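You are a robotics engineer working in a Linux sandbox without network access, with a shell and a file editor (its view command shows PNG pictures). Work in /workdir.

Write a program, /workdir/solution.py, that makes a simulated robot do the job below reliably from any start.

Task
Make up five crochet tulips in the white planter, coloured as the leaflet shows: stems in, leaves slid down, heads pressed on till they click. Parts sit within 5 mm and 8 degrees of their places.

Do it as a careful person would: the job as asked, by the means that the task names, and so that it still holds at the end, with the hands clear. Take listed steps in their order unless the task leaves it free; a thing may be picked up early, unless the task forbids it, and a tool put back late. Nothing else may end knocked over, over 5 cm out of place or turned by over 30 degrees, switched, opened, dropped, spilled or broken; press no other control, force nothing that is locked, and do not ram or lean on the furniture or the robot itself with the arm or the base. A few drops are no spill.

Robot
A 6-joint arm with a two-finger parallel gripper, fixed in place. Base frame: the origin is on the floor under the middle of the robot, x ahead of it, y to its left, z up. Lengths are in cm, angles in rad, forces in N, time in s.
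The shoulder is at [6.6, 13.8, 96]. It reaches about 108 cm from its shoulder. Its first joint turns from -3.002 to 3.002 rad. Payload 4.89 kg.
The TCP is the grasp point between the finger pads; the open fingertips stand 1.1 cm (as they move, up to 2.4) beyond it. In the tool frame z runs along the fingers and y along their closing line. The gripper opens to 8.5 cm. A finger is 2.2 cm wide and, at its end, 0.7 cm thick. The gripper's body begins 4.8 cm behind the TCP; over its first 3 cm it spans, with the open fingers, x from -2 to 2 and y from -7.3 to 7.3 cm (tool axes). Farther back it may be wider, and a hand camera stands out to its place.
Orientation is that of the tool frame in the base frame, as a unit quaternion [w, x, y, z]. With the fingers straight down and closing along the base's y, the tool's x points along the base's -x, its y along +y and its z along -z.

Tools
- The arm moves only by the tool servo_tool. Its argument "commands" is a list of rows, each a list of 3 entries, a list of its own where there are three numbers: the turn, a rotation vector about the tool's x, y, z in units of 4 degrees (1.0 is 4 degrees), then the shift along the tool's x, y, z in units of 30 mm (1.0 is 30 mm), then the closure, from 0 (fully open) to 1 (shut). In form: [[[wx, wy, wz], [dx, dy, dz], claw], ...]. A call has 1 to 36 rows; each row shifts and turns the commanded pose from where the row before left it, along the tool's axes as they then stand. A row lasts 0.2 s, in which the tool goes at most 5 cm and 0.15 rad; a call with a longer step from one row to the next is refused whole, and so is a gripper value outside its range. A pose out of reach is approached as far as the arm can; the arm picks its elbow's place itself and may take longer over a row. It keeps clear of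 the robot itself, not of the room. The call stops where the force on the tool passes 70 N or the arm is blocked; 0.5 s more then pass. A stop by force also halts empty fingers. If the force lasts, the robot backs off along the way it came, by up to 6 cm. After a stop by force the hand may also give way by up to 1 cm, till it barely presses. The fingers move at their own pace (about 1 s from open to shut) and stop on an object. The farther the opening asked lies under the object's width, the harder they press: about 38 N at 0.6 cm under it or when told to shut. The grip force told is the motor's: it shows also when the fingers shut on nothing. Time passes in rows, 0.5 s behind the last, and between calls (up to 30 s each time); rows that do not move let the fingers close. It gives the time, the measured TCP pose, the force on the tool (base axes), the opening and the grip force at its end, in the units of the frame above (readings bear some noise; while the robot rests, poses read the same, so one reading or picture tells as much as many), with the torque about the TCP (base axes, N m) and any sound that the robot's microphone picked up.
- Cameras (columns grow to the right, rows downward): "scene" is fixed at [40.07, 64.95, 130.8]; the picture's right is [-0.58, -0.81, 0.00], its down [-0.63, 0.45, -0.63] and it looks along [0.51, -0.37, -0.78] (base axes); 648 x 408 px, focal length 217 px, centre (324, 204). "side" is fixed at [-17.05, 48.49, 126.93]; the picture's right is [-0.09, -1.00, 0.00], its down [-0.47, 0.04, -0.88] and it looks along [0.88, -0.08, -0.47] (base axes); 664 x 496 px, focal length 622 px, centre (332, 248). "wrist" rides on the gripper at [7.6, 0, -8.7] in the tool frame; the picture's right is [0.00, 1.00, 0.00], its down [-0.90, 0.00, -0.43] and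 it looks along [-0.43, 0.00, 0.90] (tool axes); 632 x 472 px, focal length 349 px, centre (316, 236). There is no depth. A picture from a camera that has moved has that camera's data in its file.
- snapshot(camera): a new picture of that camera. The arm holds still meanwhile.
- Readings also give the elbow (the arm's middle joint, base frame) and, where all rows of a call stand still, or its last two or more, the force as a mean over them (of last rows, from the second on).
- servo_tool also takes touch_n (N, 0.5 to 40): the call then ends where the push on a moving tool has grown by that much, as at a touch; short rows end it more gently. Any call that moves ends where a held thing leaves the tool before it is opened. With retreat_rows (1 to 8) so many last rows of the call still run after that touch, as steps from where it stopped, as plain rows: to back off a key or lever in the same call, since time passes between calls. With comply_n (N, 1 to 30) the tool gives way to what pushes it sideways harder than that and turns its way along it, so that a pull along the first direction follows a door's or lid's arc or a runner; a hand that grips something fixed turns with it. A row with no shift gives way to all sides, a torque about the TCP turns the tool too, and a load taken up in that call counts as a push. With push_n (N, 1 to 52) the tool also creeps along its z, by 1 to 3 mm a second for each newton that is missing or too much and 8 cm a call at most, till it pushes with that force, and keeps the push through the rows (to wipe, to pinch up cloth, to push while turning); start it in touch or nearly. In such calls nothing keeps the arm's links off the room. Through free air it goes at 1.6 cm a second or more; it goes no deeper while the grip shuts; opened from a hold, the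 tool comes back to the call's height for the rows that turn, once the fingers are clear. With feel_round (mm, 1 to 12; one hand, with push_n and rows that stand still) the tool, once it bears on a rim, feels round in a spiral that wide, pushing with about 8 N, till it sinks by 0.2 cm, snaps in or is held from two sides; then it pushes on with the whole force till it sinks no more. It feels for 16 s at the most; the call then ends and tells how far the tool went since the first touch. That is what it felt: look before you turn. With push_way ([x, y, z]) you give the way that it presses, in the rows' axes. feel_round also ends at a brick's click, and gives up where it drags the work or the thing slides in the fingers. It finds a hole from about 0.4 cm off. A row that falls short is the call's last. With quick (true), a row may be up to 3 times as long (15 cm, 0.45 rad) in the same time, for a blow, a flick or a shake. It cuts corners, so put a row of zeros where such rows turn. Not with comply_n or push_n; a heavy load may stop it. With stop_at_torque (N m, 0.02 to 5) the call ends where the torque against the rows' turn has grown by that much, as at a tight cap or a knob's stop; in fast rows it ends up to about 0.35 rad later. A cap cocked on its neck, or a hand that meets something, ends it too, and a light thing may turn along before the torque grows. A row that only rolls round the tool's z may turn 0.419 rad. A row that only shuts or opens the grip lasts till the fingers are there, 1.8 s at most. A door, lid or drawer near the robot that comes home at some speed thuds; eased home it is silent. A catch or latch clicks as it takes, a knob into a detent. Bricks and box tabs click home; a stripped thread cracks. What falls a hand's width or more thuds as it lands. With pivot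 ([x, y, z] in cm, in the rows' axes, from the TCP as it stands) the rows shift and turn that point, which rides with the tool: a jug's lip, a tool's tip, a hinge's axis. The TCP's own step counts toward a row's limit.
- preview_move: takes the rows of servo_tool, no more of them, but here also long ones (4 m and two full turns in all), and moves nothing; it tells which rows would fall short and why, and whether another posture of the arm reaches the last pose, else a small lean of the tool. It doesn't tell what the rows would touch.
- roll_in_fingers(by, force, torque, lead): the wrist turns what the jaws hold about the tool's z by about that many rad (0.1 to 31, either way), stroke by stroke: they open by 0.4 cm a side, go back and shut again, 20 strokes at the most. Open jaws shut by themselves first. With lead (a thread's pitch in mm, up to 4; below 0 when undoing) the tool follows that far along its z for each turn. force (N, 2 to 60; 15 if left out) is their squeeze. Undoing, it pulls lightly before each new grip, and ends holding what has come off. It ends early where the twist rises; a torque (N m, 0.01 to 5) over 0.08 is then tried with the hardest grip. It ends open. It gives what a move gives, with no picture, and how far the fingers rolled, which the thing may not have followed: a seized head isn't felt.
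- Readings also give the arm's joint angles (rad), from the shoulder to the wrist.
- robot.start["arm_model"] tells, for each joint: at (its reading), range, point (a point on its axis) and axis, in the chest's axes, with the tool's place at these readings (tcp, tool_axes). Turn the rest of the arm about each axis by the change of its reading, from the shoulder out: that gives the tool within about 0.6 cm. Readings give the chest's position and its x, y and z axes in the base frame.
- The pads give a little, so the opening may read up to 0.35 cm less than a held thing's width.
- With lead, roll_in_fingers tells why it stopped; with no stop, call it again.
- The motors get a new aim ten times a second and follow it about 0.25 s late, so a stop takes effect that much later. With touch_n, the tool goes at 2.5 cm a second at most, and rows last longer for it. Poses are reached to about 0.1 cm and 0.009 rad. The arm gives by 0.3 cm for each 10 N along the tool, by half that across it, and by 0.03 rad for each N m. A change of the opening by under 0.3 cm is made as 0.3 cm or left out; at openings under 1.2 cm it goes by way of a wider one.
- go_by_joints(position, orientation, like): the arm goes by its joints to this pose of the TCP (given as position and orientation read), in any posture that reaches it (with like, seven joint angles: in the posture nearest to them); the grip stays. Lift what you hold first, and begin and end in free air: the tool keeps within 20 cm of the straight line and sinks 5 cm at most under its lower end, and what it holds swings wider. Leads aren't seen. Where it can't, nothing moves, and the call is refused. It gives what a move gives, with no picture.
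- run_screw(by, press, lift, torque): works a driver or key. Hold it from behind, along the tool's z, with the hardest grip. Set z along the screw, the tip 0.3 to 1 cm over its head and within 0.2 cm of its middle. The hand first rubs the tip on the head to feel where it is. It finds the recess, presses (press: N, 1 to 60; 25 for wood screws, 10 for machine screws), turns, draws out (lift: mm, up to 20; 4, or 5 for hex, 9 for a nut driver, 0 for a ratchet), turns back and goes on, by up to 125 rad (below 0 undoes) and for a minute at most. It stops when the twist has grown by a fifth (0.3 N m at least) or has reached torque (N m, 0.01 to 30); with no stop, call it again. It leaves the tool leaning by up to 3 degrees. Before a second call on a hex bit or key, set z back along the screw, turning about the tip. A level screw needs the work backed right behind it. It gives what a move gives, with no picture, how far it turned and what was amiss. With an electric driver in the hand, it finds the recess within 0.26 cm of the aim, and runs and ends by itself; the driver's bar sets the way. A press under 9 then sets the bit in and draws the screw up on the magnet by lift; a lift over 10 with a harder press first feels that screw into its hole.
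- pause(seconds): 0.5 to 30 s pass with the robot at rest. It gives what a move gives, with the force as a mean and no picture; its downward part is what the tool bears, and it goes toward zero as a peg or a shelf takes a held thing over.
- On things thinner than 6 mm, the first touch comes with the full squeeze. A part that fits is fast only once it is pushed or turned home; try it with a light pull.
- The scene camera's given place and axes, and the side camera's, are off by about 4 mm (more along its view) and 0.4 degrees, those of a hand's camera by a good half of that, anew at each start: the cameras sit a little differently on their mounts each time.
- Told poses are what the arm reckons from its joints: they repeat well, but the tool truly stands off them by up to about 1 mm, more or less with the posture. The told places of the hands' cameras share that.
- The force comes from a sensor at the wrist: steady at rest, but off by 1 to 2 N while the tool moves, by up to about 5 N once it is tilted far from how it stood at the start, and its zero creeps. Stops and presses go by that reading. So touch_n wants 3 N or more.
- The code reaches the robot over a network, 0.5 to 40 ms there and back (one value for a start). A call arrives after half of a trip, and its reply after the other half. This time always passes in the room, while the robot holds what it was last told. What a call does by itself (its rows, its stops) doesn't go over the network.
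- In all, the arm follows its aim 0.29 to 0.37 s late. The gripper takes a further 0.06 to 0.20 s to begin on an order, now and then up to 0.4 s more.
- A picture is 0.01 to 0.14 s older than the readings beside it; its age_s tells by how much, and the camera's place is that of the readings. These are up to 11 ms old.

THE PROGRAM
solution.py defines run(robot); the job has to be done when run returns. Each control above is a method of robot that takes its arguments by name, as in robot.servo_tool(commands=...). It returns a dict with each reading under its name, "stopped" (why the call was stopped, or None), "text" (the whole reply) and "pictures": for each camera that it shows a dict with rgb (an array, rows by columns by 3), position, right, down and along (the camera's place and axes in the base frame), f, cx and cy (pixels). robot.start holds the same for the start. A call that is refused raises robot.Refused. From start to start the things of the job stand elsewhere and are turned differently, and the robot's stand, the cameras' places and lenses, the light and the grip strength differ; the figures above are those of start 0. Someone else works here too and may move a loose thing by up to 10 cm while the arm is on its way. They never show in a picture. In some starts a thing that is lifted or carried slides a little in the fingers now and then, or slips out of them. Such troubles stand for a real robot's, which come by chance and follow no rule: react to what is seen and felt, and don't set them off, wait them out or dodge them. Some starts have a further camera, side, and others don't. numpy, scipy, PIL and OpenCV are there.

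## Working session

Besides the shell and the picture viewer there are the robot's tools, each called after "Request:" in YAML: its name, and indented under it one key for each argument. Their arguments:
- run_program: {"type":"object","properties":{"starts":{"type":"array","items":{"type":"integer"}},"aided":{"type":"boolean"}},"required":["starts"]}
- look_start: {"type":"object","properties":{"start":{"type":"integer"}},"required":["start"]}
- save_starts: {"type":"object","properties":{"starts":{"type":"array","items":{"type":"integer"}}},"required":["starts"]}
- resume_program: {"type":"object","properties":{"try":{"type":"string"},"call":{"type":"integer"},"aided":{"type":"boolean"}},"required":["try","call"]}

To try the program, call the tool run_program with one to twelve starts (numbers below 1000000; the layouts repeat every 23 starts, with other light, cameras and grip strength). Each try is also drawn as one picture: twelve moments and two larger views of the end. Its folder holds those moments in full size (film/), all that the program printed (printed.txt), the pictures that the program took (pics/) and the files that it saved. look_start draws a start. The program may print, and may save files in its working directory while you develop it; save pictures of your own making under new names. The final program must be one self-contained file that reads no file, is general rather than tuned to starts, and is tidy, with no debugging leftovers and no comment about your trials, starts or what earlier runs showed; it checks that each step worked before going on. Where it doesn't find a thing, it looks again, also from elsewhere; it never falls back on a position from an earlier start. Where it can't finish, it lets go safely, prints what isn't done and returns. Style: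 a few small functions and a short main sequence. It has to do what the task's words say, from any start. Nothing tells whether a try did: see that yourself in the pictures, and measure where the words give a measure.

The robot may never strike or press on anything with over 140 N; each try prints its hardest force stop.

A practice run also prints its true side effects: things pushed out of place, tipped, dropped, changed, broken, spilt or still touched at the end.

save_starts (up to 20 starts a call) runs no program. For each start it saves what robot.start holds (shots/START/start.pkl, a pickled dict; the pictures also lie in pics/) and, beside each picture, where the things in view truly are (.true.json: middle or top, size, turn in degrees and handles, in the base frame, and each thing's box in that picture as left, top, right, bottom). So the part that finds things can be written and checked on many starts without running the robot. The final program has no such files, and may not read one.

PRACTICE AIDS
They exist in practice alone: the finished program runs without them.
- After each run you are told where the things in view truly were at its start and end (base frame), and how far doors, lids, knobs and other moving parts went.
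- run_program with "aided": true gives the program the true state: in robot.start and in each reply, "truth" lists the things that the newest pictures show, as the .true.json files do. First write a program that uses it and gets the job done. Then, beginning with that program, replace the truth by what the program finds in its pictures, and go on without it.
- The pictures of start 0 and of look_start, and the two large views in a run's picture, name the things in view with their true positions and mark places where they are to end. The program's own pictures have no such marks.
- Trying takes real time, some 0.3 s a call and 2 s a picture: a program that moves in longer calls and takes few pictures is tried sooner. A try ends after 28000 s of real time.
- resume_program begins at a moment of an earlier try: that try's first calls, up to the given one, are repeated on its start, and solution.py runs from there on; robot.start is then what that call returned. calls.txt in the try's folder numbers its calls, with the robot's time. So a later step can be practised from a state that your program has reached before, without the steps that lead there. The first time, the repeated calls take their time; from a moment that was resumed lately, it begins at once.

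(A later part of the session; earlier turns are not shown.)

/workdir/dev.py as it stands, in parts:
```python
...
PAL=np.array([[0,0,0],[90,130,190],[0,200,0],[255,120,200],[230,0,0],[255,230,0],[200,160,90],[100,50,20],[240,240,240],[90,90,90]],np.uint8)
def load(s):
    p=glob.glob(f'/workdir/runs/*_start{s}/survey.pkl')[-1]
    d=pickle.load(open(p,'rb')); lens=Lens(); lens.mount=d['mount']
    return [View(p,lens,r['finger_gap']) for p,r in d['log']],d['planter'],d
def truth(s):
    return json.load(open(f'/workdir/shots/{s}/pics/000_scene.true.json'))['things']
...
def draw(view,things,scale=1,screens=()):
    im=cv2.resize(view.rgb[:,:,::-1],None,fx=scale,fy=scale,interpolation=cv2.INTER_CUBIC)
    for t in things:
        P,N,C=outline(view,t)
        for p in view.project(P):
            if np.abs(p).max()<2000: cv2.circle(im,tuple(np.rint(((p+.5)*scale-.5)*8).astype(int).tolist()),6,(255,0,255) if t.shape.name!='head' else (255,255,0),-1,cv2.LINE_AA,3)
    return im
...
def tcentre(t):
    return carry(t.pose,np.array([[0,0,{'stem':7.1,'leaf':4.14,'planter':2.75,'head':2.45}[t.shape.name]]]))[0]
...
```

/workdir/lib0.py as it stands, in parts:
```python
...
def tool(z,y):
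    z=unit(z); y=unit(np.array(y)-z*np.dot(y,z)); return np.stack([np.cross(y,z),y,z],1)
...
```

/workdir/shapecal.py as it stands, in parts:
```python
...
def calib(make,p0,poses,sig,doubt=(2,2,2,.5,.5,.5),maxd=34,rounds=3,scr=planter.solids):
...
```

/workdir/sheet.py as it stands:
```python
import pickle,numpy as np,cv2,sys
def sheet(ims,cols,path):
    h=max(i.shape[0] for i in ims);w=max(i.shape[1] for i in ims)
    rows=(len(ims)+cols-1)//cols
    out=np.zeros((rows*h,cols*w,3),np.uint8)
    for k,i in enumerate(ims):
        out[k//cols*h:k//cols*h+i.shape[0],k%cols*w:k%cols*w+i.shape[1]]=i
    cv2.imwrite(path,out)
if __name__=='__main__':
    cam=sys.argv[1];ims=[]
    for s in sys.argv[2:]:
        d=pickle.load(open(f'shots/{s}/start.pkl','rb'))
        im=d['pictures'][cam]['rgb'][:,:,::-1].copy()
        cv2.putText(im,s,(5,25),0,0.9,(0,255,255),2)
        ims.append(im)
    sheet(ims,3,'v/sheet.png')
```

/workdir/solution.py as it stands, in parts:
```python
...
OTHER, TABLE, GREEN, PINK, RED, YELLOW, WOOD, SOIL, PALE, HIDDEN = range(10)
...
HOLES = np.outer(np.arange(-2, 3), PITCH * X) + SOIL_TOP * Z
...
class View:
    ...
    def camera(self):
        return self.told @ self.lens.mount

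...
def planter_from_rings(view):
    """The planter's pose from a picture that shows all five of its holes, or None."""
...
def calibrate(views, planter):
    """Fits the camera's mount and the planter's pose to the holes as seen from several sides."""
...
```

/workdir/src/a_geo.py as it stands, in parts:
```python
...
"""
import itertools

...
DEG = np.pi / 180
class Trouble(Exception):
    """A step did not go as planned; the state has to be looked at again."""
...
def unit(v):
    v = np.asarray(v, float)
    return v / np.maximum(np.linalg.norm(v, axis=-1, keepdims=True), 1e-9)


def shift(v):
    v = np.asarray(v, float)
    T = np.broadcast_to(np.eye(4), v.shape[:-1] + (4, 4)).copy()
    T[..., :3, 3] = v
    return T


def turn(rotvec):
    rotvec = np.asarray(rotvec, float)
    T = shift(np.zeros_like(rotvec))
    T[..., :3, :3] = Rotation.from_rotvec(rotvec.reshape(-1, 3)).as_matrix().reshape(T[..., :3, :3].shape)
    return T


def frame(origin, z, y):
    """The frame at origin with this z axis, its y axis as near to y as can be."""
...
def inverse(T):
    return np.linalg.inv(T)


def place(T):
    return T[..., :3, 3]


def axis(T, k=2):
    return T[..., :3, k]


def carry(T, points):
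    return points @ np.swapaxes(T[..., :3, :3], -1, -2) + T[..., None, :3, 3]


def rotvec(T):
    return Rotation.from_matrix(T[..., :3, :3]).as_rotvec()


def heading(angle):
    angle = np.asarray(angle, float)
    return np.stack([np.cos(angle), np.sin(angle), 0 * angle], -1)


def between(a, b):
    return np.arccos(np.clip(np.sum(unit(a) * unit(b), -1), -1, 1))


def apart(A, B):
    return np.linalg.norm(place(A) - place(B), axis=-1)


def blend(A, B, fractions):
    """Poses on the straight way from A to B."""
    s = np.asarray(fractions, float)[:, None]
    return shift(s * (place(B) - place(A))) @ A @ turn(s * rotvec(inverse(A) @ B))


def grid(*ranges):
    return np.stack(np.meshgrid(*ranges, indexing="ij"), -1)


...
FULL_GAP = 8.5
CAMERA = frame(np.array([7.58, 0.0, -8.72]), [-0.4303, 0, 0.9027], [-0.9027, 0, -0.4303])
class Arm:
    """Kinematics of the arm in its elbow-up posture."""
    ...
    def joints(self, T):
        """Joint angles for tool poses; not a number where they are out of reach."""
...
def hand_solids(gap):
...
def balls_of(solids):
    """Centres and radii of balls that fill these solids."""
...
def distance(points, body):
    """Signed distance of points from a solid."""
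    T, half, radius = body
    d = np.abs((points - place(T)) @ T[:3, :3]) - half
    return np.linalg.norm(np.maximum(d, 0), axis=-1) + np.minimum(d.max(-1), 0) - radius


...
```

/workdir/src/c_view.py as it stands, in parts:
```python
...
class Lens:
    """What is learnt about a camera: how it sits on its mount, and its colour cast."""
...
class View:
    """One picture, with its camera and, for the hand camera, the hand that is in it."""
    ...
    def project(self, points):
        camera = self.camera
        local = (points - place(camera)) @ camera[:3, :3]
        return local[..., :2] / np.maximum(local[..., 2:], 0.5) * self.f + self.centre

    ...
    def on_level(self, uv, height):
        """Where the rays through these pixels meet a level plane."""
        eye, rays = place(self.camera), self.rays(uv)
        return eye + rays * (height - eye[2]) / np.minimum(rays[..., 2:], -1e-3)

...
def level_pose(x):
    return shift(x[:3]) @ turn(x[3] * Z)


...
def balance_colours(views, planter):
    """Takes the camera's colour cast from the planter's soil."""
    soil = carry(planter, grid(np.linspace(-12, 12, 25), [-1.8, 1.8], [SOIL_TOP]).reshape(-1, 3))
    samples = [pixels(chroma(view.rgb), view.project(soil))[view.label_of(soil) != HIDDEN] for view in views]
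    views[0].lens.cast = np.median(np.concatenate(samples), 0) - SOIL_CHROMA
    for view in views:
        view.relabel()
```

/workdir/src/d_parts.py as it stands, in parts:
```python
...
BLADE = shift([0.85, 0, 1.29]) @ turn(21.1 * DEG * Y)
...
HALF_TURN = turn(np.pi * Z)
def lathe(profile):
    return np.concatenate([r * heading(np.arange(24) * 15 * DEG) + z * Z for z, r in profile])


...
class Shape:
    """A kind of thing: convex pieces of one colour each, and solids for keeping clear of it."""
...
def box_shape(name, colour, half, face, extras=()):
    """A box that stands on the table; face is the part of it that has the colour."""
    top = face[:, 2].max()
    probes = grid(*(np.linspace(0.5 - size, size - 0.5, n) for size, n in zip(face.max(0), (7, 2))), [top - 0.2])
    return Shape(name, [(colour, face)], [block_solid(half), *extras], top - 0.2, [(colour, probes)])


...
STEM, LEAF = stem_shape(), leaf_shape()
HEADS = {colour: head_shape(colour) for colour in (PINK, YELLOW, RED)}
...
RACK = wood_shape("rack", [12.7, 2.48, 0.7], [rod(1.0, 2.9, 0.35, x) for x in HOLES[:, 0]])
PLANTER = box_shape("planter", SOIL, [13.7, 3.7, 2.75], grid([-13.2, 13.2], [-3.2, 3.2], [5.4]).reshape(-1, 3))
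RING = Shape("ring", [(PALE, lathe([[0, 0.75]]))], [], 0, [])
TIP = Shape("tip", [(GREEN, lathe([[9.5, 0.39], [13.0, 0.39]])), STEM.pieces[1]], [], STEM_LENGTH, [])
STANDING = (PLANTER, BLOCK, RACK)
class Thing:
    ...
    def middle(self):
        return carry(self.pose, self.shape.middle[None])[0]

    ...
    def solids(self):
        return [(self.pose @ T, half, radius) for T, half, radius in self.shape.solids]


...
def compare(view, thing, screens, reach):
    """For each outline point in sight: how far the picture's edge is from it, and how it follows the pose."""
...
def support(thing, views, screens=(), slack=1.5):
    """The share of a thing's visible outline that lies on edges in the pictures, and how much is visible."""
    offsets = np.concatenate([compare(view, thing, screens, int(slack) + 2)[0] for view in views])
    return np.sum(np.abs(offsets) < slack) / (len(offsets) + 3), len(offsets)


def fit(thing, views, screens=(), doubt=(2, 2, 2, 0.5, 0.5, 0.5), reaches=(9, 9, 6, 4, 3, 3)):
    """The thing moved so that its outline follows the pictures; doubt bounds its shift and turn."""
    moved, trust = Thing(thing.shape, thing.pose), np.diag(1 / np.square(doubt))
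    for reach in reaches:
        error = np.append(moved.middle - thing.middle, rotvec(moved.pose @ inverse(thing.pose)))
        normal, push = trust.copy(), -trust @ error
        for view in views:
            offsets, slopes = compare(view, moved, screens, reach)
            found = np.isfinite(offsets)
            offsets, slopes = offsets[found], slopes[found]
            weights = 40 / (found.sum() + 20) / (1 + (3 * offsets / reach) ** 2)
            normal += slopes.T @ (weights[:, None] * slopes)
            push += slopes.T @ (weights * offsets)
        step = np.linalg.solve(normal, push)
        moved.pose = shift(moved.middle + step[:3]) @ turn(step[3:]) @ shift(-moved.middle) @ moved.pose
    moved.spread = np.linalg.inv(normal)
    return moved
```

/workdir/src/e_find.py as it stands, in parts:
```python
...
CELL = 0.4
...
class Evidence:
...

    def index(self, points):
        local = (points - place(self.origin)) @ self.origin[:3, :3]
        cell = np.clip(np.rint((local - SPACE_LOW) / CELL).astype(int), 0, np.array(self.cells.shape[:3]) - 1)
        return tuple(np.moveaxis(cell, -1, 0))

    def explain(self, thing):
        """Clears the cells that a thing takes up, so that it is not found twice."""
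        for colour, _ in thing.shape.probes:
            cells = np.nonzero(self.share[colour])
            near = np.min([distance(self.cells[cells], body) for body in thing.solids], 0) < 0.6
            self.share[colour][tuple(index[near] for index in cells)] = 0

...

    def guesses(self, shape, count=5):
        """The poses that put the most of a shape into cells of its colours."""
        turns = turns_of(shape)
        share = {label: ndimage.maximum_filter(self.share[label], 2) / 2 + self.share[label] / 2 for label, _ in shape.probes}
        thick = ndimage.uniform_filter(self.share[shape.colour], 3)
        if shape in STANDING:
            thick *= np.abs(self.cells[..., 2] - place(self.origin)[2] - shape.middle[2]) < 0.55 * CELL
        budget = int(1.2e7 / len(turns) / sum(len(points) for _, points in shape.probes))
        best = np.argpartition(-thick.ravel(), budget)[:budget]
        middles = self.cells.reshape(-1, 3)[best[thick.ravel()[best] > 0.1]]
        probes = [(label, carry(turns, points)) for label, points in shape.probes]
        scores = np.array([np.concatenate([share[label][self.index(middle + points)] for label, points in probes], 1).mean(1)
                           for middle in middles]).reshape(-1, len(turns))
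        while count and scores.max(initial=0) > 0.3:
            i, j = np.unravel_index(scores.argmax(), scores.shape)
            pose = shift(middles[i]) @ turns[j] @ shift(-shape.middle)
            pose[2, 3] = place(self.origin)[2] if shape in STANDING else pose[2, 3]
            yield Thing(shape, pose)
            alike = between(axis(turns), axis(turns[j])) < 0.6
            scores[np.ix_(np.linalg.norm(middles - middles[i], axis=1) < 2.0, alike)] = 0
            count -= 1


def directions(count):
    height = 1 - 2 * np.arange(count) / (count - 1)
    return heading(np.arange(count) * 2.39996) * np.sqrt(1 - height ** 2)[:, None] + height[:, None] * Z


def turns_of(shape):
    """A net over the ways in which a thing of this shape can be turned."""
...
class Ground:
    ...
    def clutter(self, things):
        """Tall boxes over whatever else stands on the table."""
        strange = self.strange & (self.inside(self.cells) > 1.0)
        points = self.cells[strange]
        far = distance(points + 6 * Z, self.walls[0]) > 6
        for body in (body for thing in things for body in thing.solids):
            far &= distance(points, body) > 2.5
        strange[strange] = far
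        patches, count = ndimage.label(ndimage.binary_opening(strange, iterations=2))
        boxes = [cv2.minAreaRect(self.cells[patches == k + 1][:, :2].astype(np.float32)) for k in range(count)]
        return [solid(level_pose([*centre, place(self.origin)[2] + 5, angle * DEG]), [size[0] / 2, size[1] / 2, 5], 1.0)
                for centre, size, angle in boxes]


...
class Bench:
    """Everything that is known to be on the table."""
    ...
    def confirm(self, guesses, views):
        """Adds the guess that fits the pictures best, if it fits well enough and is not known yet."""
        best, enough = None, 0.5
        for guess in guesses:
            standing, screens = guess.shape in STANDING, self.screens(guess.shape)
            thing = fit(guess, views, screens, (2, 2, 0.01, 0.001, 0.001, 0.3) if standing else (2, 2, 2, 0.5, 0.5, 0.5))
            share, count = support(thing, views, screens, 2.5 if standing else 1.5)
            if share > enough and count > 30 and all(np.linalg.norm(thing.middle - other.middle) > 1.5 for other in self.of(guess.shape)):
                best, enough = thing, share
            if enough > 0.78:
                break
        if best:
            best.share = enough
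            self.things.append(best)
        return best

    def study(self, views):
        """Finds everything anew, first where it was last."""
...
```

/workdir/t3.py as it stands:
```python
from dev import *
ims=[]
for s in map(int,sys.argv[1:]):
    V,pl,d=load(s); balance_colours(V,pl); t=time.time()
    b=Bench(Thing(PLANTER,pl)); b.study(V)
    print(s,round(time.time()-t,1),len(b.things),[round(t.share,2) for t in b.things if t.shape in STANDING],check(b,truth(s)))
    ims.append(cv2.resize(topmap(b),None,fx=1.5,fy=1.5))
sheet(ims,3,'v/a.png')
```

View /workdir/v/a.png

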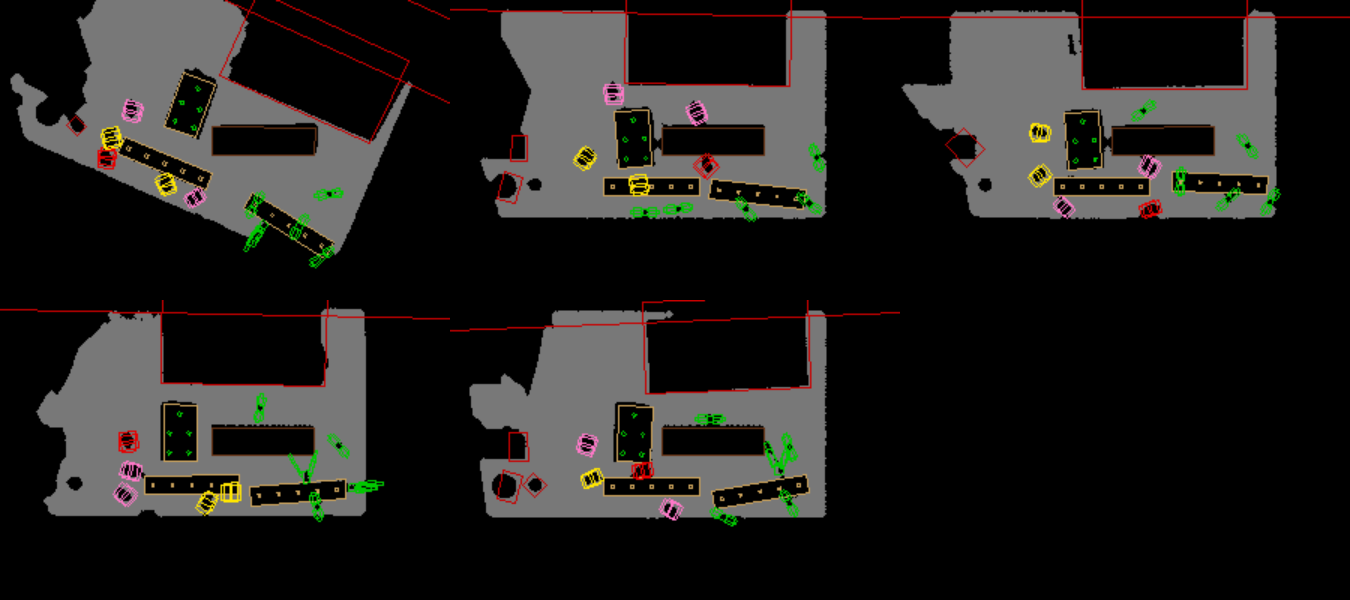

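```bash
cd /workdir; cat > t4.py <<'E'
from dev import *
import dev
D={}
for s in (5,9,14,16,18):
    V,pl,d=load(s); balance_colours(V,pl)
    try: T=pickle.load(open(f'v/th{s}.pkl','rb'))
    except: 
        b=Bench(Thing(PLANTER,pl)); b.study(V); T=[(t.shape.name,t.shape.colour,t.pose) for t in b.things]; pickle.dump(T,open(f'v/th{s}.pkl','wb'))
    D[s]=V,T
SH={'block':BLOCK,'rack':RACK,'planter':PLANTER}
for gam in (1,1.5,2.2):
    out=[];mad=[]
    for s,(V,T) in D.items():
        keep=[v.rgb for v in V]
        for v in V: v.rgb=(255*(v.rgb/255.)**gam).astype(np.float32)
        scr=[Thing(SH[n],P).solids[0] for n,c,P in T if n in SH]
        for n,c,P in T:
            if n=='head':
                t=fit(Thing(HEADS[c],P),V,scr); tr=min(truth(s),key=lambda x:np.linalg.norm(tcentre(t)-x['centre']))
                out.append(between(axis(t.pose),Z)/DEG-tr['tilt']); mad.append(np.nanmean(np.clip(np.concatenate([compare(v,t,scr,3)[0] for v in V]),-2,2)))
        for v,k in zip(V,keep): v.rgb=k
    print(gam,np.round(out,1),np.mean(out).round(2),np.std(out).round(2)); print(np.round(mad,2))
V,T=D[18]; scr=[Thing(SH[n],P).solids[0] for n,c,P in T if n in SH]
tr=[t for t in truth(18) if 'head' in t['name'] and t['tilt']==0][0]; print(tr)
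t=fit(Thing(HEADS[YELLOW],shift(np.array(tr['centre'])-2.45*Z)),V,scr); print(place(t.pose),axis(t.pose),support(t,V,scr))
ims=[]
for v in V:
    u=v.project(t.middle).astype(int)
    if 40<u[0]<590 and 40<u[1]<430:
        ims.append(draw(v,[t],3)[u[1]*3-120:u[1]*3+120,u[0]*3-120:u[0]*3+120]); ims.append(cv2.resize(PAL[v.labels][u[1]-40:u[1]+40,u[0]-40:u[0]+40,::-1],None,fx=3,fy=3,interpolation=0))
sheet(ims,6,'v/a.png')
E
python t4.py
```

```text
1 [-1.2 -1.1 -1.2 -0.2 -1.6  2.   0.6  1.5 -0.2  0.1  1.7  0.2  2.8 -0.3 -1.4  1.   1.4  3.2 -0.4  1.3  0.3  0.9 -0.3  0.4] 0.39 1.27
[-0.4  -0.36 -0.25 -0.08 -0.18 -0.1  -0.07 -0.1   0.    0.09 -0.29 -0.41 -0.27  0.16  0.07 -0.1  -0.16 -0.18  0.04  0.04  0.02 -0.18 -0.11 -0.02]
1.5 [-0.9 -0.1 -0.6  0.  -0.6  2.2  0.8  1.8  0.3  0.5  2.2  0.6  3.   0.6 -1.   1.4  1.6  3.1  0.4  1.4  0.6  1.6  0.1  1.2] 0.84 1.11
[-0.41 -0.37 -0.27 -0.12 -0.11 -0.12 -0.08 -0.11 -0.03  0.1  -0.25 -0.43 -0.31  0.08  0.01 -0.06 -0.18 -0.22  0.02  0.   -0.04 -0.22 -0.14 -0.03]
2.2 [ 0.4  1.   0.4  0.9  0.6  2.7  1.1  2.2  1.2  1.3  2.9  1.4  3.   1.5 -0.6  2.2  2.   3.   1.4  2.5  0.9  2.6  0.8  2.4] 1.58 0.95
[-0.52 -0.36 -0.35 -0.2  -0.05 -0.24 -0.12 -0.13 -0.09  0.09 -0.32 -0.51 -0.34 -0.07 -0.11 -0.11 -0.25 -0.27 -0.06 -0.09 -0.14 -0.29 -0.19 -0.05]
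{'name': 'yellow tulip head', 'centre': [52.5, -54.6, 77.8], 'size': [3.6, 3.6, 4.9], 'yaw': 180.0, 'tilt': 0, 'foot_top_z': [75.4, 80.3], 'box': [446, 314, 457, 330]}
[ 52.5  -54.71  75.42] [-0.01  0.03  1.  ] (np.float64(0.8642857142857143), 277)
```

View /workdir/v/a.png

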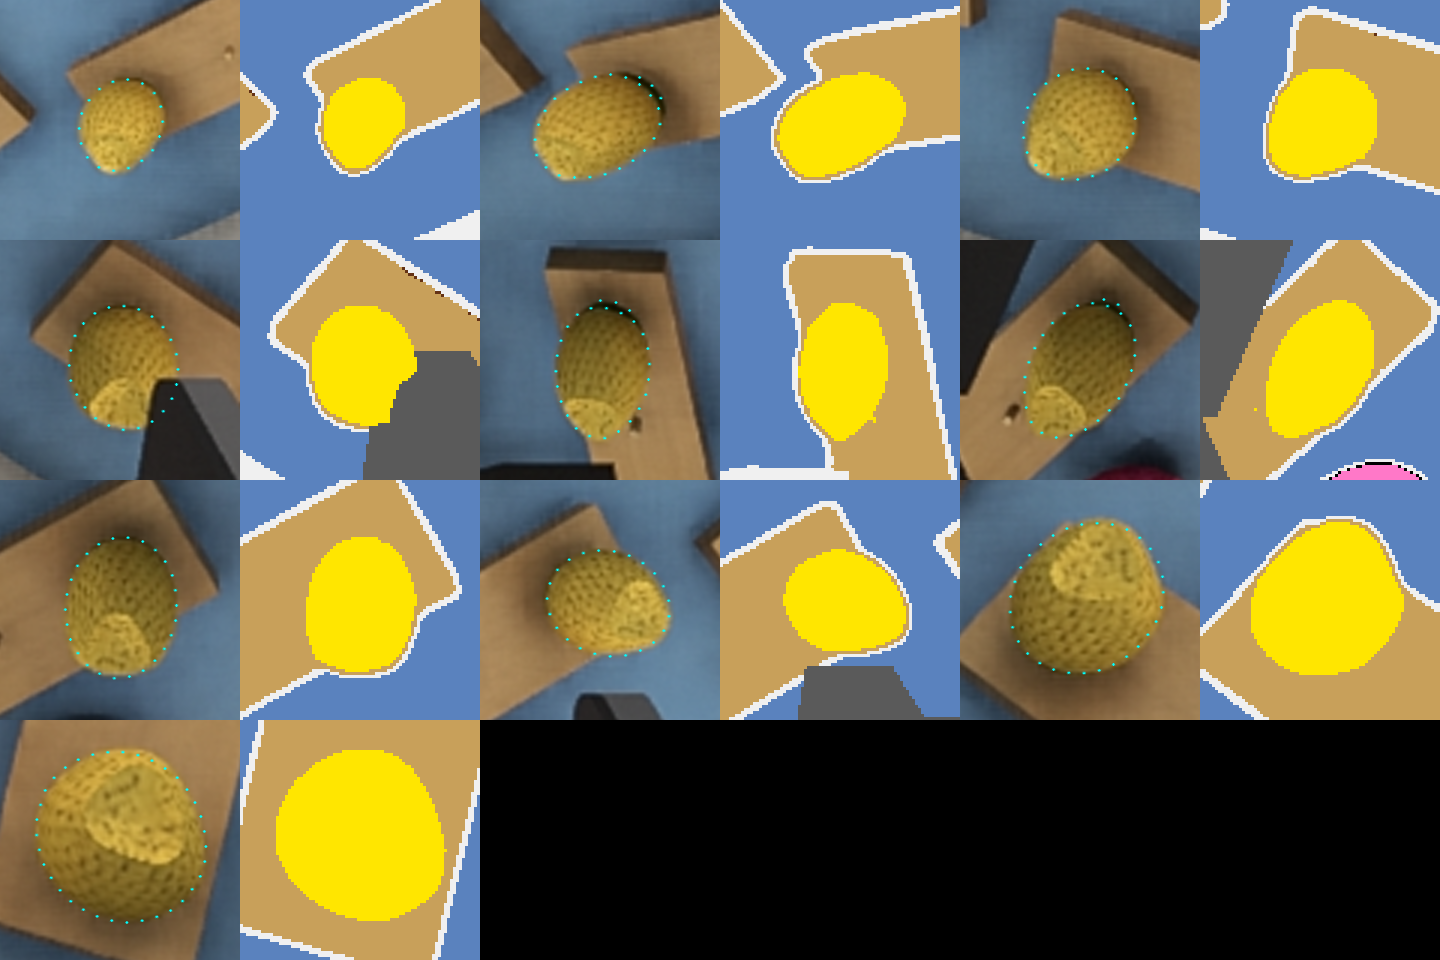

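```bash
cd /workdir; python - <<'E'
s=open('src/d_parts.py').read()
s=s.replace("doubt=(2, 2, 2, 0.5, 0.5, 0.5), reaches=(9, 9, 6, 4, 3, 3)):","doubt=(2, 2, 2, 0.5, 0.5, 0.5), reach=12):")
s=s.replace("    for reach in reaches:\n","    for _ in range(16):\n")
s=s.replace("""    moved.spread = np.linalg.inv(normal)
""","""        change = np.linalg.norm(step * [1, 1, 1, 3, 3, 3])
        if reach == 3 and change < 0.015:
            break
        reach = max(3, reach * 2 // 3) if change < 0.3 else reach
    moved.spread = np.linalg.inv(normal)
""")
open('src/d_parts.py','w').write(s)
s=open('src/e_find.py').read()
a=s.index('    def index'); b=s.index('    def explain')
s=s[:a]+s[b:]
a=s.index('    def guesses'); b=s.index('def directions')
s=s[:a]+'''    def guesses(self, shape, count=5):
        """The poses that put the most of a shape into cells of its colours."""
        turns, rim = turns_of(shape), 20
        thick = ndimage.uniform_filter(self.share[shape.colour], 3)
        if shape in STANDING:
            thick *= np.abs(self.cells[..., 2] - place(self.origin)[2] - shape.middle[2]) < 0.55 * CELL
        budget = int(2e7 / len(turns) / sum(len(points) for _, points in shape.probes))
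        cells = np.argwhere(thick > 0.1)
        cells = cells[np.argsort(-thick[tuple(cells.T)])[:budget]]
        middles, scores = self.cells[tuple(cells.T)], 0
        for label, points in shape.probes:
            share = np.pad(ndimage.maximum_filter(self.share[label], 2) + self.share[label], rim) / 2
            strides = np.array(share.strides) // share.itemsize
            offsets = np.rint(carry(turns, points) / CELL).astype(int) @ strides
            scores = scores + share.take(((cells + rim) @ strides)[:, None, None] + offsets, mode="clip").sum(-1)
        scores /= sum(len(points) for _, points in shape.probes)
        while count and scores.max(initial=0) > 0.3:
            i, j = np.unravel_index(scores.argmax(), scores.shape)
            pose = shift(middles[i] - place(self.origin)) @ self.origin @ turns[j] @ shift(-shape.middle)
            pose[2, 3] = place(self.origin)[2] if shape in STANDING else pose[2, 3]
            yield Thing(shape, pose)
            if shape.name == "head":
                yield Thing(shape, shift(middles[i] - shape.middle))
            alike = between(axis(turns), axis(turns[j])) < 0.6
            scores[np.ix_(np.linalg.norm(middles - middles[i], axis=1) < 2.0, alike)] = 0
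            count -= 1


'''+s[b:]
s=s.replace("ndimage.binary_opening(strange, iterations=2)","ndimage.binary_opening(strange, np.ones((3, 3)))")
s=s.replace("best, enough = None, 0.5","best, enough = None, 0.4").replace("if share > enough and count > 30","if share > max(enough, 0.4 if standing else 0.55) and count > 30")
open('src/e_find.py','w').write(s)
E
python t3.py 5 9 14 16 18
cat > t5.py <<'E'
from dev import *
for s in range(26):
    st=pickle.load(open(f'shots/{s}/start.pkl','rb')); v=View(st['pictures']['scene'],Lens())
    P=v.on_level(np.argwhere(v.labels==GREEN)[:,::-1].astype(float),79.)
    P=P[(np.hypot(P[:,0],P[:,1])<115)&(np.hypot(P[:,0],P[:,1])>35)]
    T=truth(s); c=np.array(T[0]['centre']); a=T[0]['yaw']*DEG; pl=level_pose([*c,a]); pl=pl if axis(pl,1)@c>0 else pl@HALF_TURN
    H=carry(pl,HOLES)
    print(s,len(P),carry(inverse(pl),P.mean(0)[None])[0,:2].round(0),'holes',np.hypot(H[:,0]-6,H[:,1]).round(0)[[0,4]],'y-vs-radial',round(np.degrees(np.arctan2(*axis(pl,1)[1::-1])-np.arctan2(c[1],c[0]-6))),np.round(st['position']))
E
python t5.py
```

```text
5 7.5 19 [np.float64(0.81), np.float64(0.55), np.float64(0.82), np.float64(0.7)] ['white planter [ 0.25 -0.04  0.02] tilt 0+0.1 s0.81', 'leaf pair [0.15 0.09 0.26] tilt 0+0.7 s0.83']
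9 7.5 19 [np.float64(0.97), np.float64(0.53), np.float64(0.67), np.float64(0.73)] []
14 6.4 19 [np.float64(0.82), np.float64(0.52), np.float64(0.8), np.float64(0.78)] []
16 6.7 19 [np.float64(0.96), np.float64(0.7), np.float64(0.65), np.float64(0.58)] []
18 8.5 19 [np.float64(0.94), np.float64(0.55), np.float64(0.73), np.float64(0.58)] []
0 670 [-6. -4.] holes [75. 78.] y-vs-radial 8 [ 58.  11. 102.]
1 1121 [ 13. -10.] holes [81. 95.] y-vs-radial 44 [ 33. -53. 101.]
2 829 [11. -6.] holes [74. 92.] y-vs-radial 58 [ 47. -38. 102.]
3 136 [-7. -6.] holes [74. 90.] y-vs-radial 50 [ 50. -33. 110.]
4 493 [ 1. -9.] holes [76. 82.] y-vs-radial 18 [ 56.  -4. 105.]
5 978 [  1. -19.] holes [ 81. 101.] y-vs-radial 74 [ 21. -53. 103.]
6 1363 [ 6. -4.] holes [70. 86.] y-vs-radial 51 [ 34. -54. 106.]
7 1022 [ 14. -11.] holes [74. 88.] y-vs-radial 43 [ 61.  -4. 109.]
8 3187 [  2. -10.] holes [76. 91.] y-vs-radial 47 [ 37. -41. 101.]
9 1264 [ -2. -11.] holes [77. 93.] y-vs-radial 51 [ 21. -57. 102.]
10 739 [-7.  2.] holes [69. 85.] y-vs-radial 48 [ 31. -30. 109.]
11 871 [  1. -11.] holes [65. 82.] y-vs-radial 52 [ 29. -44. 109.]
12 2795 [ 3. -9.] holes [75. 92.] y-vs-radial 56 [ 46. -18. 110.]
13 882 [ 3. -7.] holes [81. 97.] y-vs-radial 51 [ 30. -34. 104.]
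14 786 [11. -6.] holes [75. 86.] y-vs-radial 30 [ 28.  45. 101.]
15 1156 [ 3. -7.] holes [77. 92.] y-vs-radial 46 [ 52. -34. 100.]
16 607 [ 8. -6.] holes [68. 84.] y-vs-radial 51 [ 19. -51. 109.]
17 1359 [ 8. -8.] holes [76. 92.] y-vs-radial 48 [ 50.  -7. 103.]
18 362 [-15. -12.] holes [77. 92.] y-vs-radial 46 [ 57. -13. 109.]
19 755 [12. -9.] holes [72. 89.] y-vs-radial 53 [ 34. -44. 109.]
20 136 [  2. -10.] holes [80. 95.] y-vs-radial 46 [ 36. -33. 101.]
21 610 [15. -3.] holes [68. 79.] y-vs-radial 33 [ 35. -29. 107.]
22 1064 [18. -7.] holes [81. 95.] y-vs-radial 44 [ 42. -14. 108.]
23 1812 [-3. -1.] holes [75. 78.] y-vs-radial 8 [ 42.  29. 103.]
24 1207 [ 16. -10.] holes [81. 95.] y-vs-radial 44 [ 50.  -2. 100.]
25 437 [ 9. -7.] holes [74. 92.] y-vs-radial 58 [ 35. -28. 108.]
```

```bash
cd /workdir; cat >> shapecal.py <<'E'
if what=='soil':
    calib(lambda p,c: box_shape('planter',SOIL,[13.7,3.7,2.75],grid([-p[0],p[0]],[-p[1],p[1]],[p[2]]).reshape(-1,3)),[13.2,3.2,5.4],[(0,pl)],1.0,(.01,.01,.01,.0001,.0001,.0001),60,3,scr=[])
    calib(lambda p,c: Shape('ring',[(PALE,lathe([[p[1],p[0]]]))],[],0,[]),[.75,0],[(0,pl@shift(h)) for h in HOLES],1.0,(.1,.1,.001,.0001,.0001,.0001),40,3,scr=[])
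E
python shapecal.py soil
```

```text
0 [13.108  3.106  5.492] mad 0.236 885
1 [13.107  3.104  5.494] mad 0.225 875
2 [13.107  3.103  5.494] mad 0.228 876
   [67.164 45.255 74.007] [0. 0. 1.] -45.0
0 [0.693 0.002] mad 0.157 541
1 [0.693 0.005] mad 0.142 439
2 [0.693 0.005] mad 0.143 439
   [59.828 52.605 79.295] [-0.  0.  1.] -45.0
   [63.498 48.93  79.295] [-0. -0.  1.] -45.0
   [67.174 45.252 79.295] [-0.  0.  1.] -45.0
   [70.85  41.575 79.295] [-0. -0.  1.] -45.0
   [74.522 37.901 79.295] [0. 0. 1.] -45.0
```

```bash
cd /workdir; sed -i 's/grid(\[-13.2, 13.2\], \[-3.2, 3.2\], \[5.4\])/grid([-13.1, 13.1], [-3.1, 3.1], [5.5])/; s/lathe(\[\[0, 0.75\]\])/lathe([[0, 0.69]])/' src/d_parts.py
cat > src/f_plan.py <<'E'


# ---------------------------------------------------------------- grips and ways

STANDOFF = 9.0


class Grips:
    """Ways to hold a part: the tool's pose on it, the opening to come with, the width held, a cost."""

    def __init__(self, rows):
        self.rows = list(rows)
        self.pose, self.gap, self.width, self.cost = (np.array([row[k] for row in self.rows]) for k in range(4))

    def __getitem__(self, chosen):
        return Grips(self.rows[k] for k in np.atleast_1d(np.arange(len(self.rows))[chosen]))


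@functools.cache
def hand_balls(gap):
    return balls_of(hand_solids(gap))


def from_above(height, lean, short):
    """A grip across a round part; the hand leans off its axis and stops short of it."""
    return shift(height * Z) @ turn((np.pi + lean * DEG) * Y) @ shift(-short * Z)


def stem_grips():
    return [(from_above(height, lean, 0.7), 1.8, 0.79, 0.004 * abs(lean) + 0.1 * (height - 11.3))
            for lean in (0, -15, 15, -30, 30, -45, 45, -60, 60, -75, 75, -90, 90) for height in (11.3, 12.4)]


def leaf_grips():
    return [(BLADE @ frame(along * Z, [0, np.sin(lean * DEG), -np.cos(lean * DEG)], side * X) @ shift(-0.9 * Z), 1.5, 0.15, 0.004 * abs(lean))
            for lean in (0, -20, 20, -40, 40, -55, 55, -70, 70, -85, 85) for side in (-1, 1) for along in (4.5, 5.5)]


def head_grips():
    across = [(from_above(2.55, lean, short), 4.4, 3.56, 0.004 * abs(abs(lean) - 65) + 0.2 * (lean >= 0) + 0.1 * (short - 1.0))
              for lean in range(-120, 121, 15) for short in (1.0, 1.5)]
    return across + [(frame(2.45 * Z, X, side * Z) @ shift(-1.3 * Z), 5.8, 4.9, 0.5) for side in (-1, 1)]


@functools.cache
def grips_for(name):
    """The grips with which the open hand itself keeps clear of the part."""
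    shape, rows = {"stem": (STEM, stem_grips), "leaf": (LEAF, leaf_grips), "head": (HEADS[RED], head_grips)}[name]

    def clear(pose, gap):
        centres, radii = hand_balls(gap)
        points = carry(pose @ shift(-np.outer(np.linspace(0, STANDOFF, 10), Z)), centres)
        return min((distance(points, body) - radii).min() for body in shape.solids) > 0.15

    return Grips(row for row in rows() if clear(*row[:2]))


def spins_of(shape):
    return turn(np.outer(np.arange(0, 360, 180 if shape is LEAF else 12) * DEG, Z))


class Planner:
    """Rates grips and finds ways among the things on the bench."""

    def __init__(self, arm):
        self.arm, self.level = arm, -np.inf

    def clearance(self, poses, balls, solids, enough=2.0):
        """The least distance of the arm, the hand and its load from the solids; -1 if out of reach."""
        q = self.arm.joints(poses)
        reached, result = self.arm.slack(q) > 0, np.full(len(poses), -1.0)
        if not reached.any():
            return result
        links, thickness = self.arm.balls(q[reached])
        centres = np.concatenate([carry(poses[reached], balls[0]), links], 1)
        radii = np.tile(np.append(balls[1], thickness + 1.0), len(centres))
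        points = centres.reshape(-1, 3)
        least, columns = np.minimum(points[:, 2] - self.level - radii, enough), points.T.copy()
        for body in solids:
            T, half, radius = body
            span, near = np.abs(T[:3, :3]) @ half + radius + enough, slice(None)
            near = np.flatnonzero(np.abs(columns[0] - T[0, 3]) < span[0] + radii)
            for k in (1, 2):
                near = near[np.abs(columns[k, near] - T[k, 3]) < span[k] + radii[near]]
            if len(near):
                least[near] = np.minimum(least[near], distance(points[near], body) - radii[near])
        result[reached] = least.reshape(len(centres), -1).min(1)
        return result

    def rate(self, grips, thing, solids, rise):
        """For each grip on a thing, the cost of its best spin and that pose of the tool.

        The hand has to be free to come along its fingers, and to go straight up by rise.
        """
        poses = thing.pose @ spins_of(thing.shape) @ grips.pose[:, None]
        flat, gaps = poses.reshape(-1, 4, 4), np.repeat(grips.gap, poses.shape[1])
        room, slack = np.full(len(flat), 1.2), np.full(len(flat), 0.3)
        steps = [(0, 0), (0, rise), (STANDOFF, 0), (2, 0), (4, 0), (6.5, 0)] + [(0, up) for up in np.arange(1.5, rise - 0.5, 2)]
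        for back, up in steps:
            for gap in np.unique(gaps):
                alive = np.flatnonzero((room > 0.08) & (gaps == gap))
                moved = shift(up * Z) @ flat[alive] @ shift(-back * Z)
                room[alive] = np.minimum(room[alive], self.clearance(moved, hand_balls(gap), solids, 1.2))
                slack[alive] = np.minimum(slack[alive], self.arm.slack(self.arm.joints(moved)))
        with np.errstate(divide="ignore"):
            cost = 0.2 / room + 0.02 / slack + 0.3 * (1 + axis(flat)[:, 2]) + 0.3 * axis(flat, 1)[:, 2] ** 2
        cost = np.where((room > 0.08) & (slack > 0.02), cost, np.inf).reshape(poses.shape[:2])
        return cost.min(1), poses[np.arange(len(poses)), cost.argmin(1)]

    def sweep(self, A, B, fractions):
        """Poses from A to B: the grasp point goes straight while the joints turn evenly."""
        s = np.asarray(fractions)[:, None]
        start, end = self.arm.joints(A), self.arm.joints(B)
        poses = self.arm.pose(start + s * (end - start))
        poses[:, :3, 3] = place(A) + s * (place(B) - place(A))
        return poses

    def extent(self, A, B):
        """About how far the parts of the hand move on such a sweep."""
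        poses = self.sweep(A, B, np.linspace(0, 1, 7))
        return apart(A, B) + 15 * np.linalg.norm(rotvec(inverse(poses[:-1]) @ poses[1:]), axis=1).sum()

    def way(self, A, B, balls, solids, margin):
        """The corners of a clear way from A to B, or None. Near its ends it may be as tight as they are."""
        ends = np.array([A, B])
        tight = self.clearance(ends, balls, solids, margin)

        def clear(start, end):
            poses = self.sweep(start, end, np.linspace(0, 1, int(self.extent(start, end) / 1.2) + 3))[1:]
            away = np.linalg.norm(carry(poses, 10 * np.eye(3))[:, None] - carry(ends, 10 * np.eye(3)), axis=-1).max(-1)
            needed = np.minimum(margin, (tight - 0.25 + 0.08 * away).min(1))
            room = self.clearance(poses, balls, solids, margin)
            return np.all((room >= needed) & (room > -1))

        def exits(T):
            home = unit((self.arm.shoulder - place(T)) * [1, 1, 0])
            poses = [shift(up * Z + pull * home) @ T for up in (4, 8, 13, 19, 26) for pull in (0, 5, 11)]
            return [T] + [pose for pose in poses if self.arm.slack(self.arm.joints(pose)) > 0.03 and clear(T, pose)]

        if tight[1] == -1 or np.isnan(self.arm.joints(A)).any():
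            return None
        if clear(A, B):
            return [B]
        pairs = sorted(itertools.product(exits(A), exits(B)), key=lambda pair: apart(A, pair[0]) + apart(pair[1], B))
        for first, second in pairs[1:120]:
            if clear(first, second):
                return [first] * (first is not A) + [second] * (second is not B) + [B]
        return None
E
sed -i 's/^import itertools/import functools\nimport itertools/' src/a_geo.py
sed -i 's/            span, near = np.abs(T\[:3, :3\]) @ half + radius + enough, slice(None)/            span = np.abs(T[:3, :3]) @ half + radius + enough/' src/f_plan.py
cat > src/g_hand.py <<'E'


# ---------------------------------------------------------------- moving and looking

class Hand:
    """The robot's arm, gripper and hand camera."""

    def __init__(self, robot):
        self.robot, self.reading = robot, robot.start
        self.planner, self.lens = Planner(Arm(robot.start)), Lens()
        self.gap, self.load, self.heard = FULL_GAP, None, ""

    @property
    def pose(self):
        return shift(self.reading["position"]) @ turn(Rotation.from_quat(np.roll(self.reading["orientation"], -1)).as_rotvec())

    @property
    def balls(self):
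        """The hand and its load as balls; a load is a Thing in the tool's frame."""
        parts = [hand_balls(round(max(self.gap, self.reading["finger_gap"]), 1))] + ([balls_of(self.load.solids)] if self.load else [])
        return [np.concatenate(column) for column in zip(*parts)]

    def servo(self, poses, **options):
        """Goes through these poses, one a row. Tells whether it got there without being stopped."""
        steps = inverse(np.concatenate([[self.pose], poses[:-1]])) @ poses
        rows = [[(w / (4 * DEG)).tolist(), (d / 3).tolist(), float(1 - self.gap / FULL_GAP)] for w, d in zip(rotvec(steps), place(steps))]
        for k in range(0, len(rows), 36):
            self.reading = self.robot.servo_tool(commands=rows[k:k + 36], **options)
            self.heard += str(self.reading.get("heard") or "")
            if self.reading["stopped"]: note("stopped", self.reading["stopped"][:110], self.reading["wrist_force"])  # dev
            if self.load and self.reading["finger_gap"] < 0.5 * self.width:
                self.load = None
                raise Trouble("the part has slipped out of the fingers")
            if self.reading["stopped"]:
                return False
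        return True

    def slide(self, T, step=1.5, **options):
        """Goes straight to a nearby pose."""
        start = self.pose
        count = int(max(apart(start, T) / step, np.linalg.norm(rotvec(inverse(start) @ T)) / 0.06)) + 1
        return self.servo(blend(start, T, np.arange(1, count + 1) / count), **options)

    def set_gap(self, gap):
        self.gap = gap
        self.servo(np.array([self.pose]))

    def travel(self, T, solids):
        """Goes to a pose by a way that keeps clear of the solids."""
        ways = (self.planner.way(self.pose, T, self.balls, solids, margin) for margin in (3.0, 1.5, 0.6))
        corners_ahead = next(filter(None, ways), None)
        if not corners_ahead:
            raise Trouble("there is no clear way")
        for corner in corners_ahead:
            start = self.pose
            count = int(max(apart(start, corner) / 2.6, (self.planner.extent(start, corner) - apart(start, corner)) / 1.2)) + 2
            eased = (1 - np.cos(np.pi * np.arange(1, count + 1) / count)) / 2
            if not self.servo(self.planner.sweep(start, corner, eased)) or apart(self.pose, corner) > 1.0:
                raise Trouble("the arm was held up on its way")

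    def look(self):
        picture = self.robot.snapshot(camera="wrist")["pictures"]["wrist"]
        keep(picture, self)  # dev
        return View(picture, self.lens, self.reading["finger_gap"])

    def look_at(self, target, eye, solids, roll=None):
        """A picture of a point from about that eye, with the wrist's roll near the one asked."""
        arm = self.planner.arm
        now = arm.joints(self.pose)
        for pull in range(0, 33, 4):
            nearer = eye - pull * unit(eye * [1, 1, 0]) + 0.2 * pull * Z * bool(self.load)
            poses = frame(nearer, target - nearer, heading(np.arange(24) * 15 * DEG)) @ inverse(CAMERA)
            q = arm.joints(poses)
            cost = np.abs(q - now).sum(-1) if roll is None else np.abs(q[:, 5] - roll)
            cost[(arm.slack(q) < 0.08) | (self.planner.clearance(poses, self.balls, solids, 3.0) < 3.0)] = np.inf
            if np.isfinite(cost.min()):
                self.travel(poses[cost.argmin()], solids)
                return self.look()
        return None


def find_planter(hand, start):
    """The planter's pose: the fixed camera tells where the green parts are, the hand camera looks there."""
    spots = []
    for name in ("scene", "side"):
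        if name in start["pictures"]:
            view = View(start["pictures"][name], Lens())
            green = view.on_level(np.argwhere(view.labels == GREEN)[:, ::-1] * 1.0, hand.planner.arm.shoulder[2] - 17)
            green = green[np.abs(np.hypot(green[:, 0], green[:, 1]) - 75) < 40]
            spots += [green.mean(0)] if len(green) > 20 else []
    spots += [80 * heading(angle) + (hand.planner.arm.shoulder[2] - 17) * Z for angle in (0, -0.5, -1.0, 0.5, 1.0)]
    for spot in spots:
        out = unit(spot * [1, 1, 0])
        for ahead, aside in ((4, 0), (4, 11), (12, 0), (4, -11), (-6, 0)):
            target = spot + ahead * out + aside * np.cross(Z, out)
            view = hand.look_at(target, target + 38 * Z - 22 * out, [])
            pose = view and planter_from_rings(view)
            if pose is not None:
                return pose
    raise Trouble("the planter is not to be found")


SURVEY = (((0, -14, 30), (0, 0, 5), 0), ((-10, -2, 32), (0, 0, 5), -1.5), ((-20, -28, 36), (-16, -8, 0), 0),
          ((-42, -24, 36), (-32, -6, 0), 0), ((-40, -2, 38), (-30, -6, 0), 1.0), ((-18, 0, 38), (-16, -4, 0), 2.6),
          ((4, 2, 36), (2, 0, 0), 2.6), ((24, -2, 38), (16, -8, 0), 1.6), ((26, -24, 36), (16, -8, 0), 0.6),
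          ((4, -28, 36), (4, -8, 0), 0))


def survey(hand, bench):
    """Pictures of the whole table from all round; the eyes and targets are in the planter's frame."""
    if not hand.load:
        hand.gap = FULL_GAP
    views = []
    for eye, target, roll in SURVEY:
        target, eye = carry(bench.planter.pose, np.array([target, eye], float))
        views.append(hand.look_at(target, eye, bench.solids(), roll))
    return [view for view in views if view]
E
cat > src/z_dev.py <<'E'
import pickle as _pk, time as _tm
_LOG=[]
np.set_printoptions(precision=2,suppress=True,linewidth=200)
def note(*a): print(*a,flush=True)
def keep(picture,hand):
    _LOG.append(({k:v for k,v in picture.items()},{k:v for k,v in hand.reading.items() if k not in('pictures','text')}))
E
cat > src/survey_only.py <<'E'
def run(robot):
    hand=Hand(robot); pl=find_planter(hand,robot.start); n=len(_LOG); bench=Bench(Thing(PLANTER,pl)); hand.planner.level=bench.level
    views=survey(hand,bench); pl=calibrate(views,pl); print(n,len(views),place(pl),place(hand.lens.mount),rotvec(hand.lens.mount)*1000)
    _pk.dump(dict(log=_LOG[n:],planter=pl,mount=hand.lens.mount,start={k:v for k,v in robot.start.items() if k!='pictures'}),open('survey.pkl','wb'))
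E
cat src/?_*.py src/survey_only.py > solution.py; python -c "import solution"
```

```text
(no output)
```

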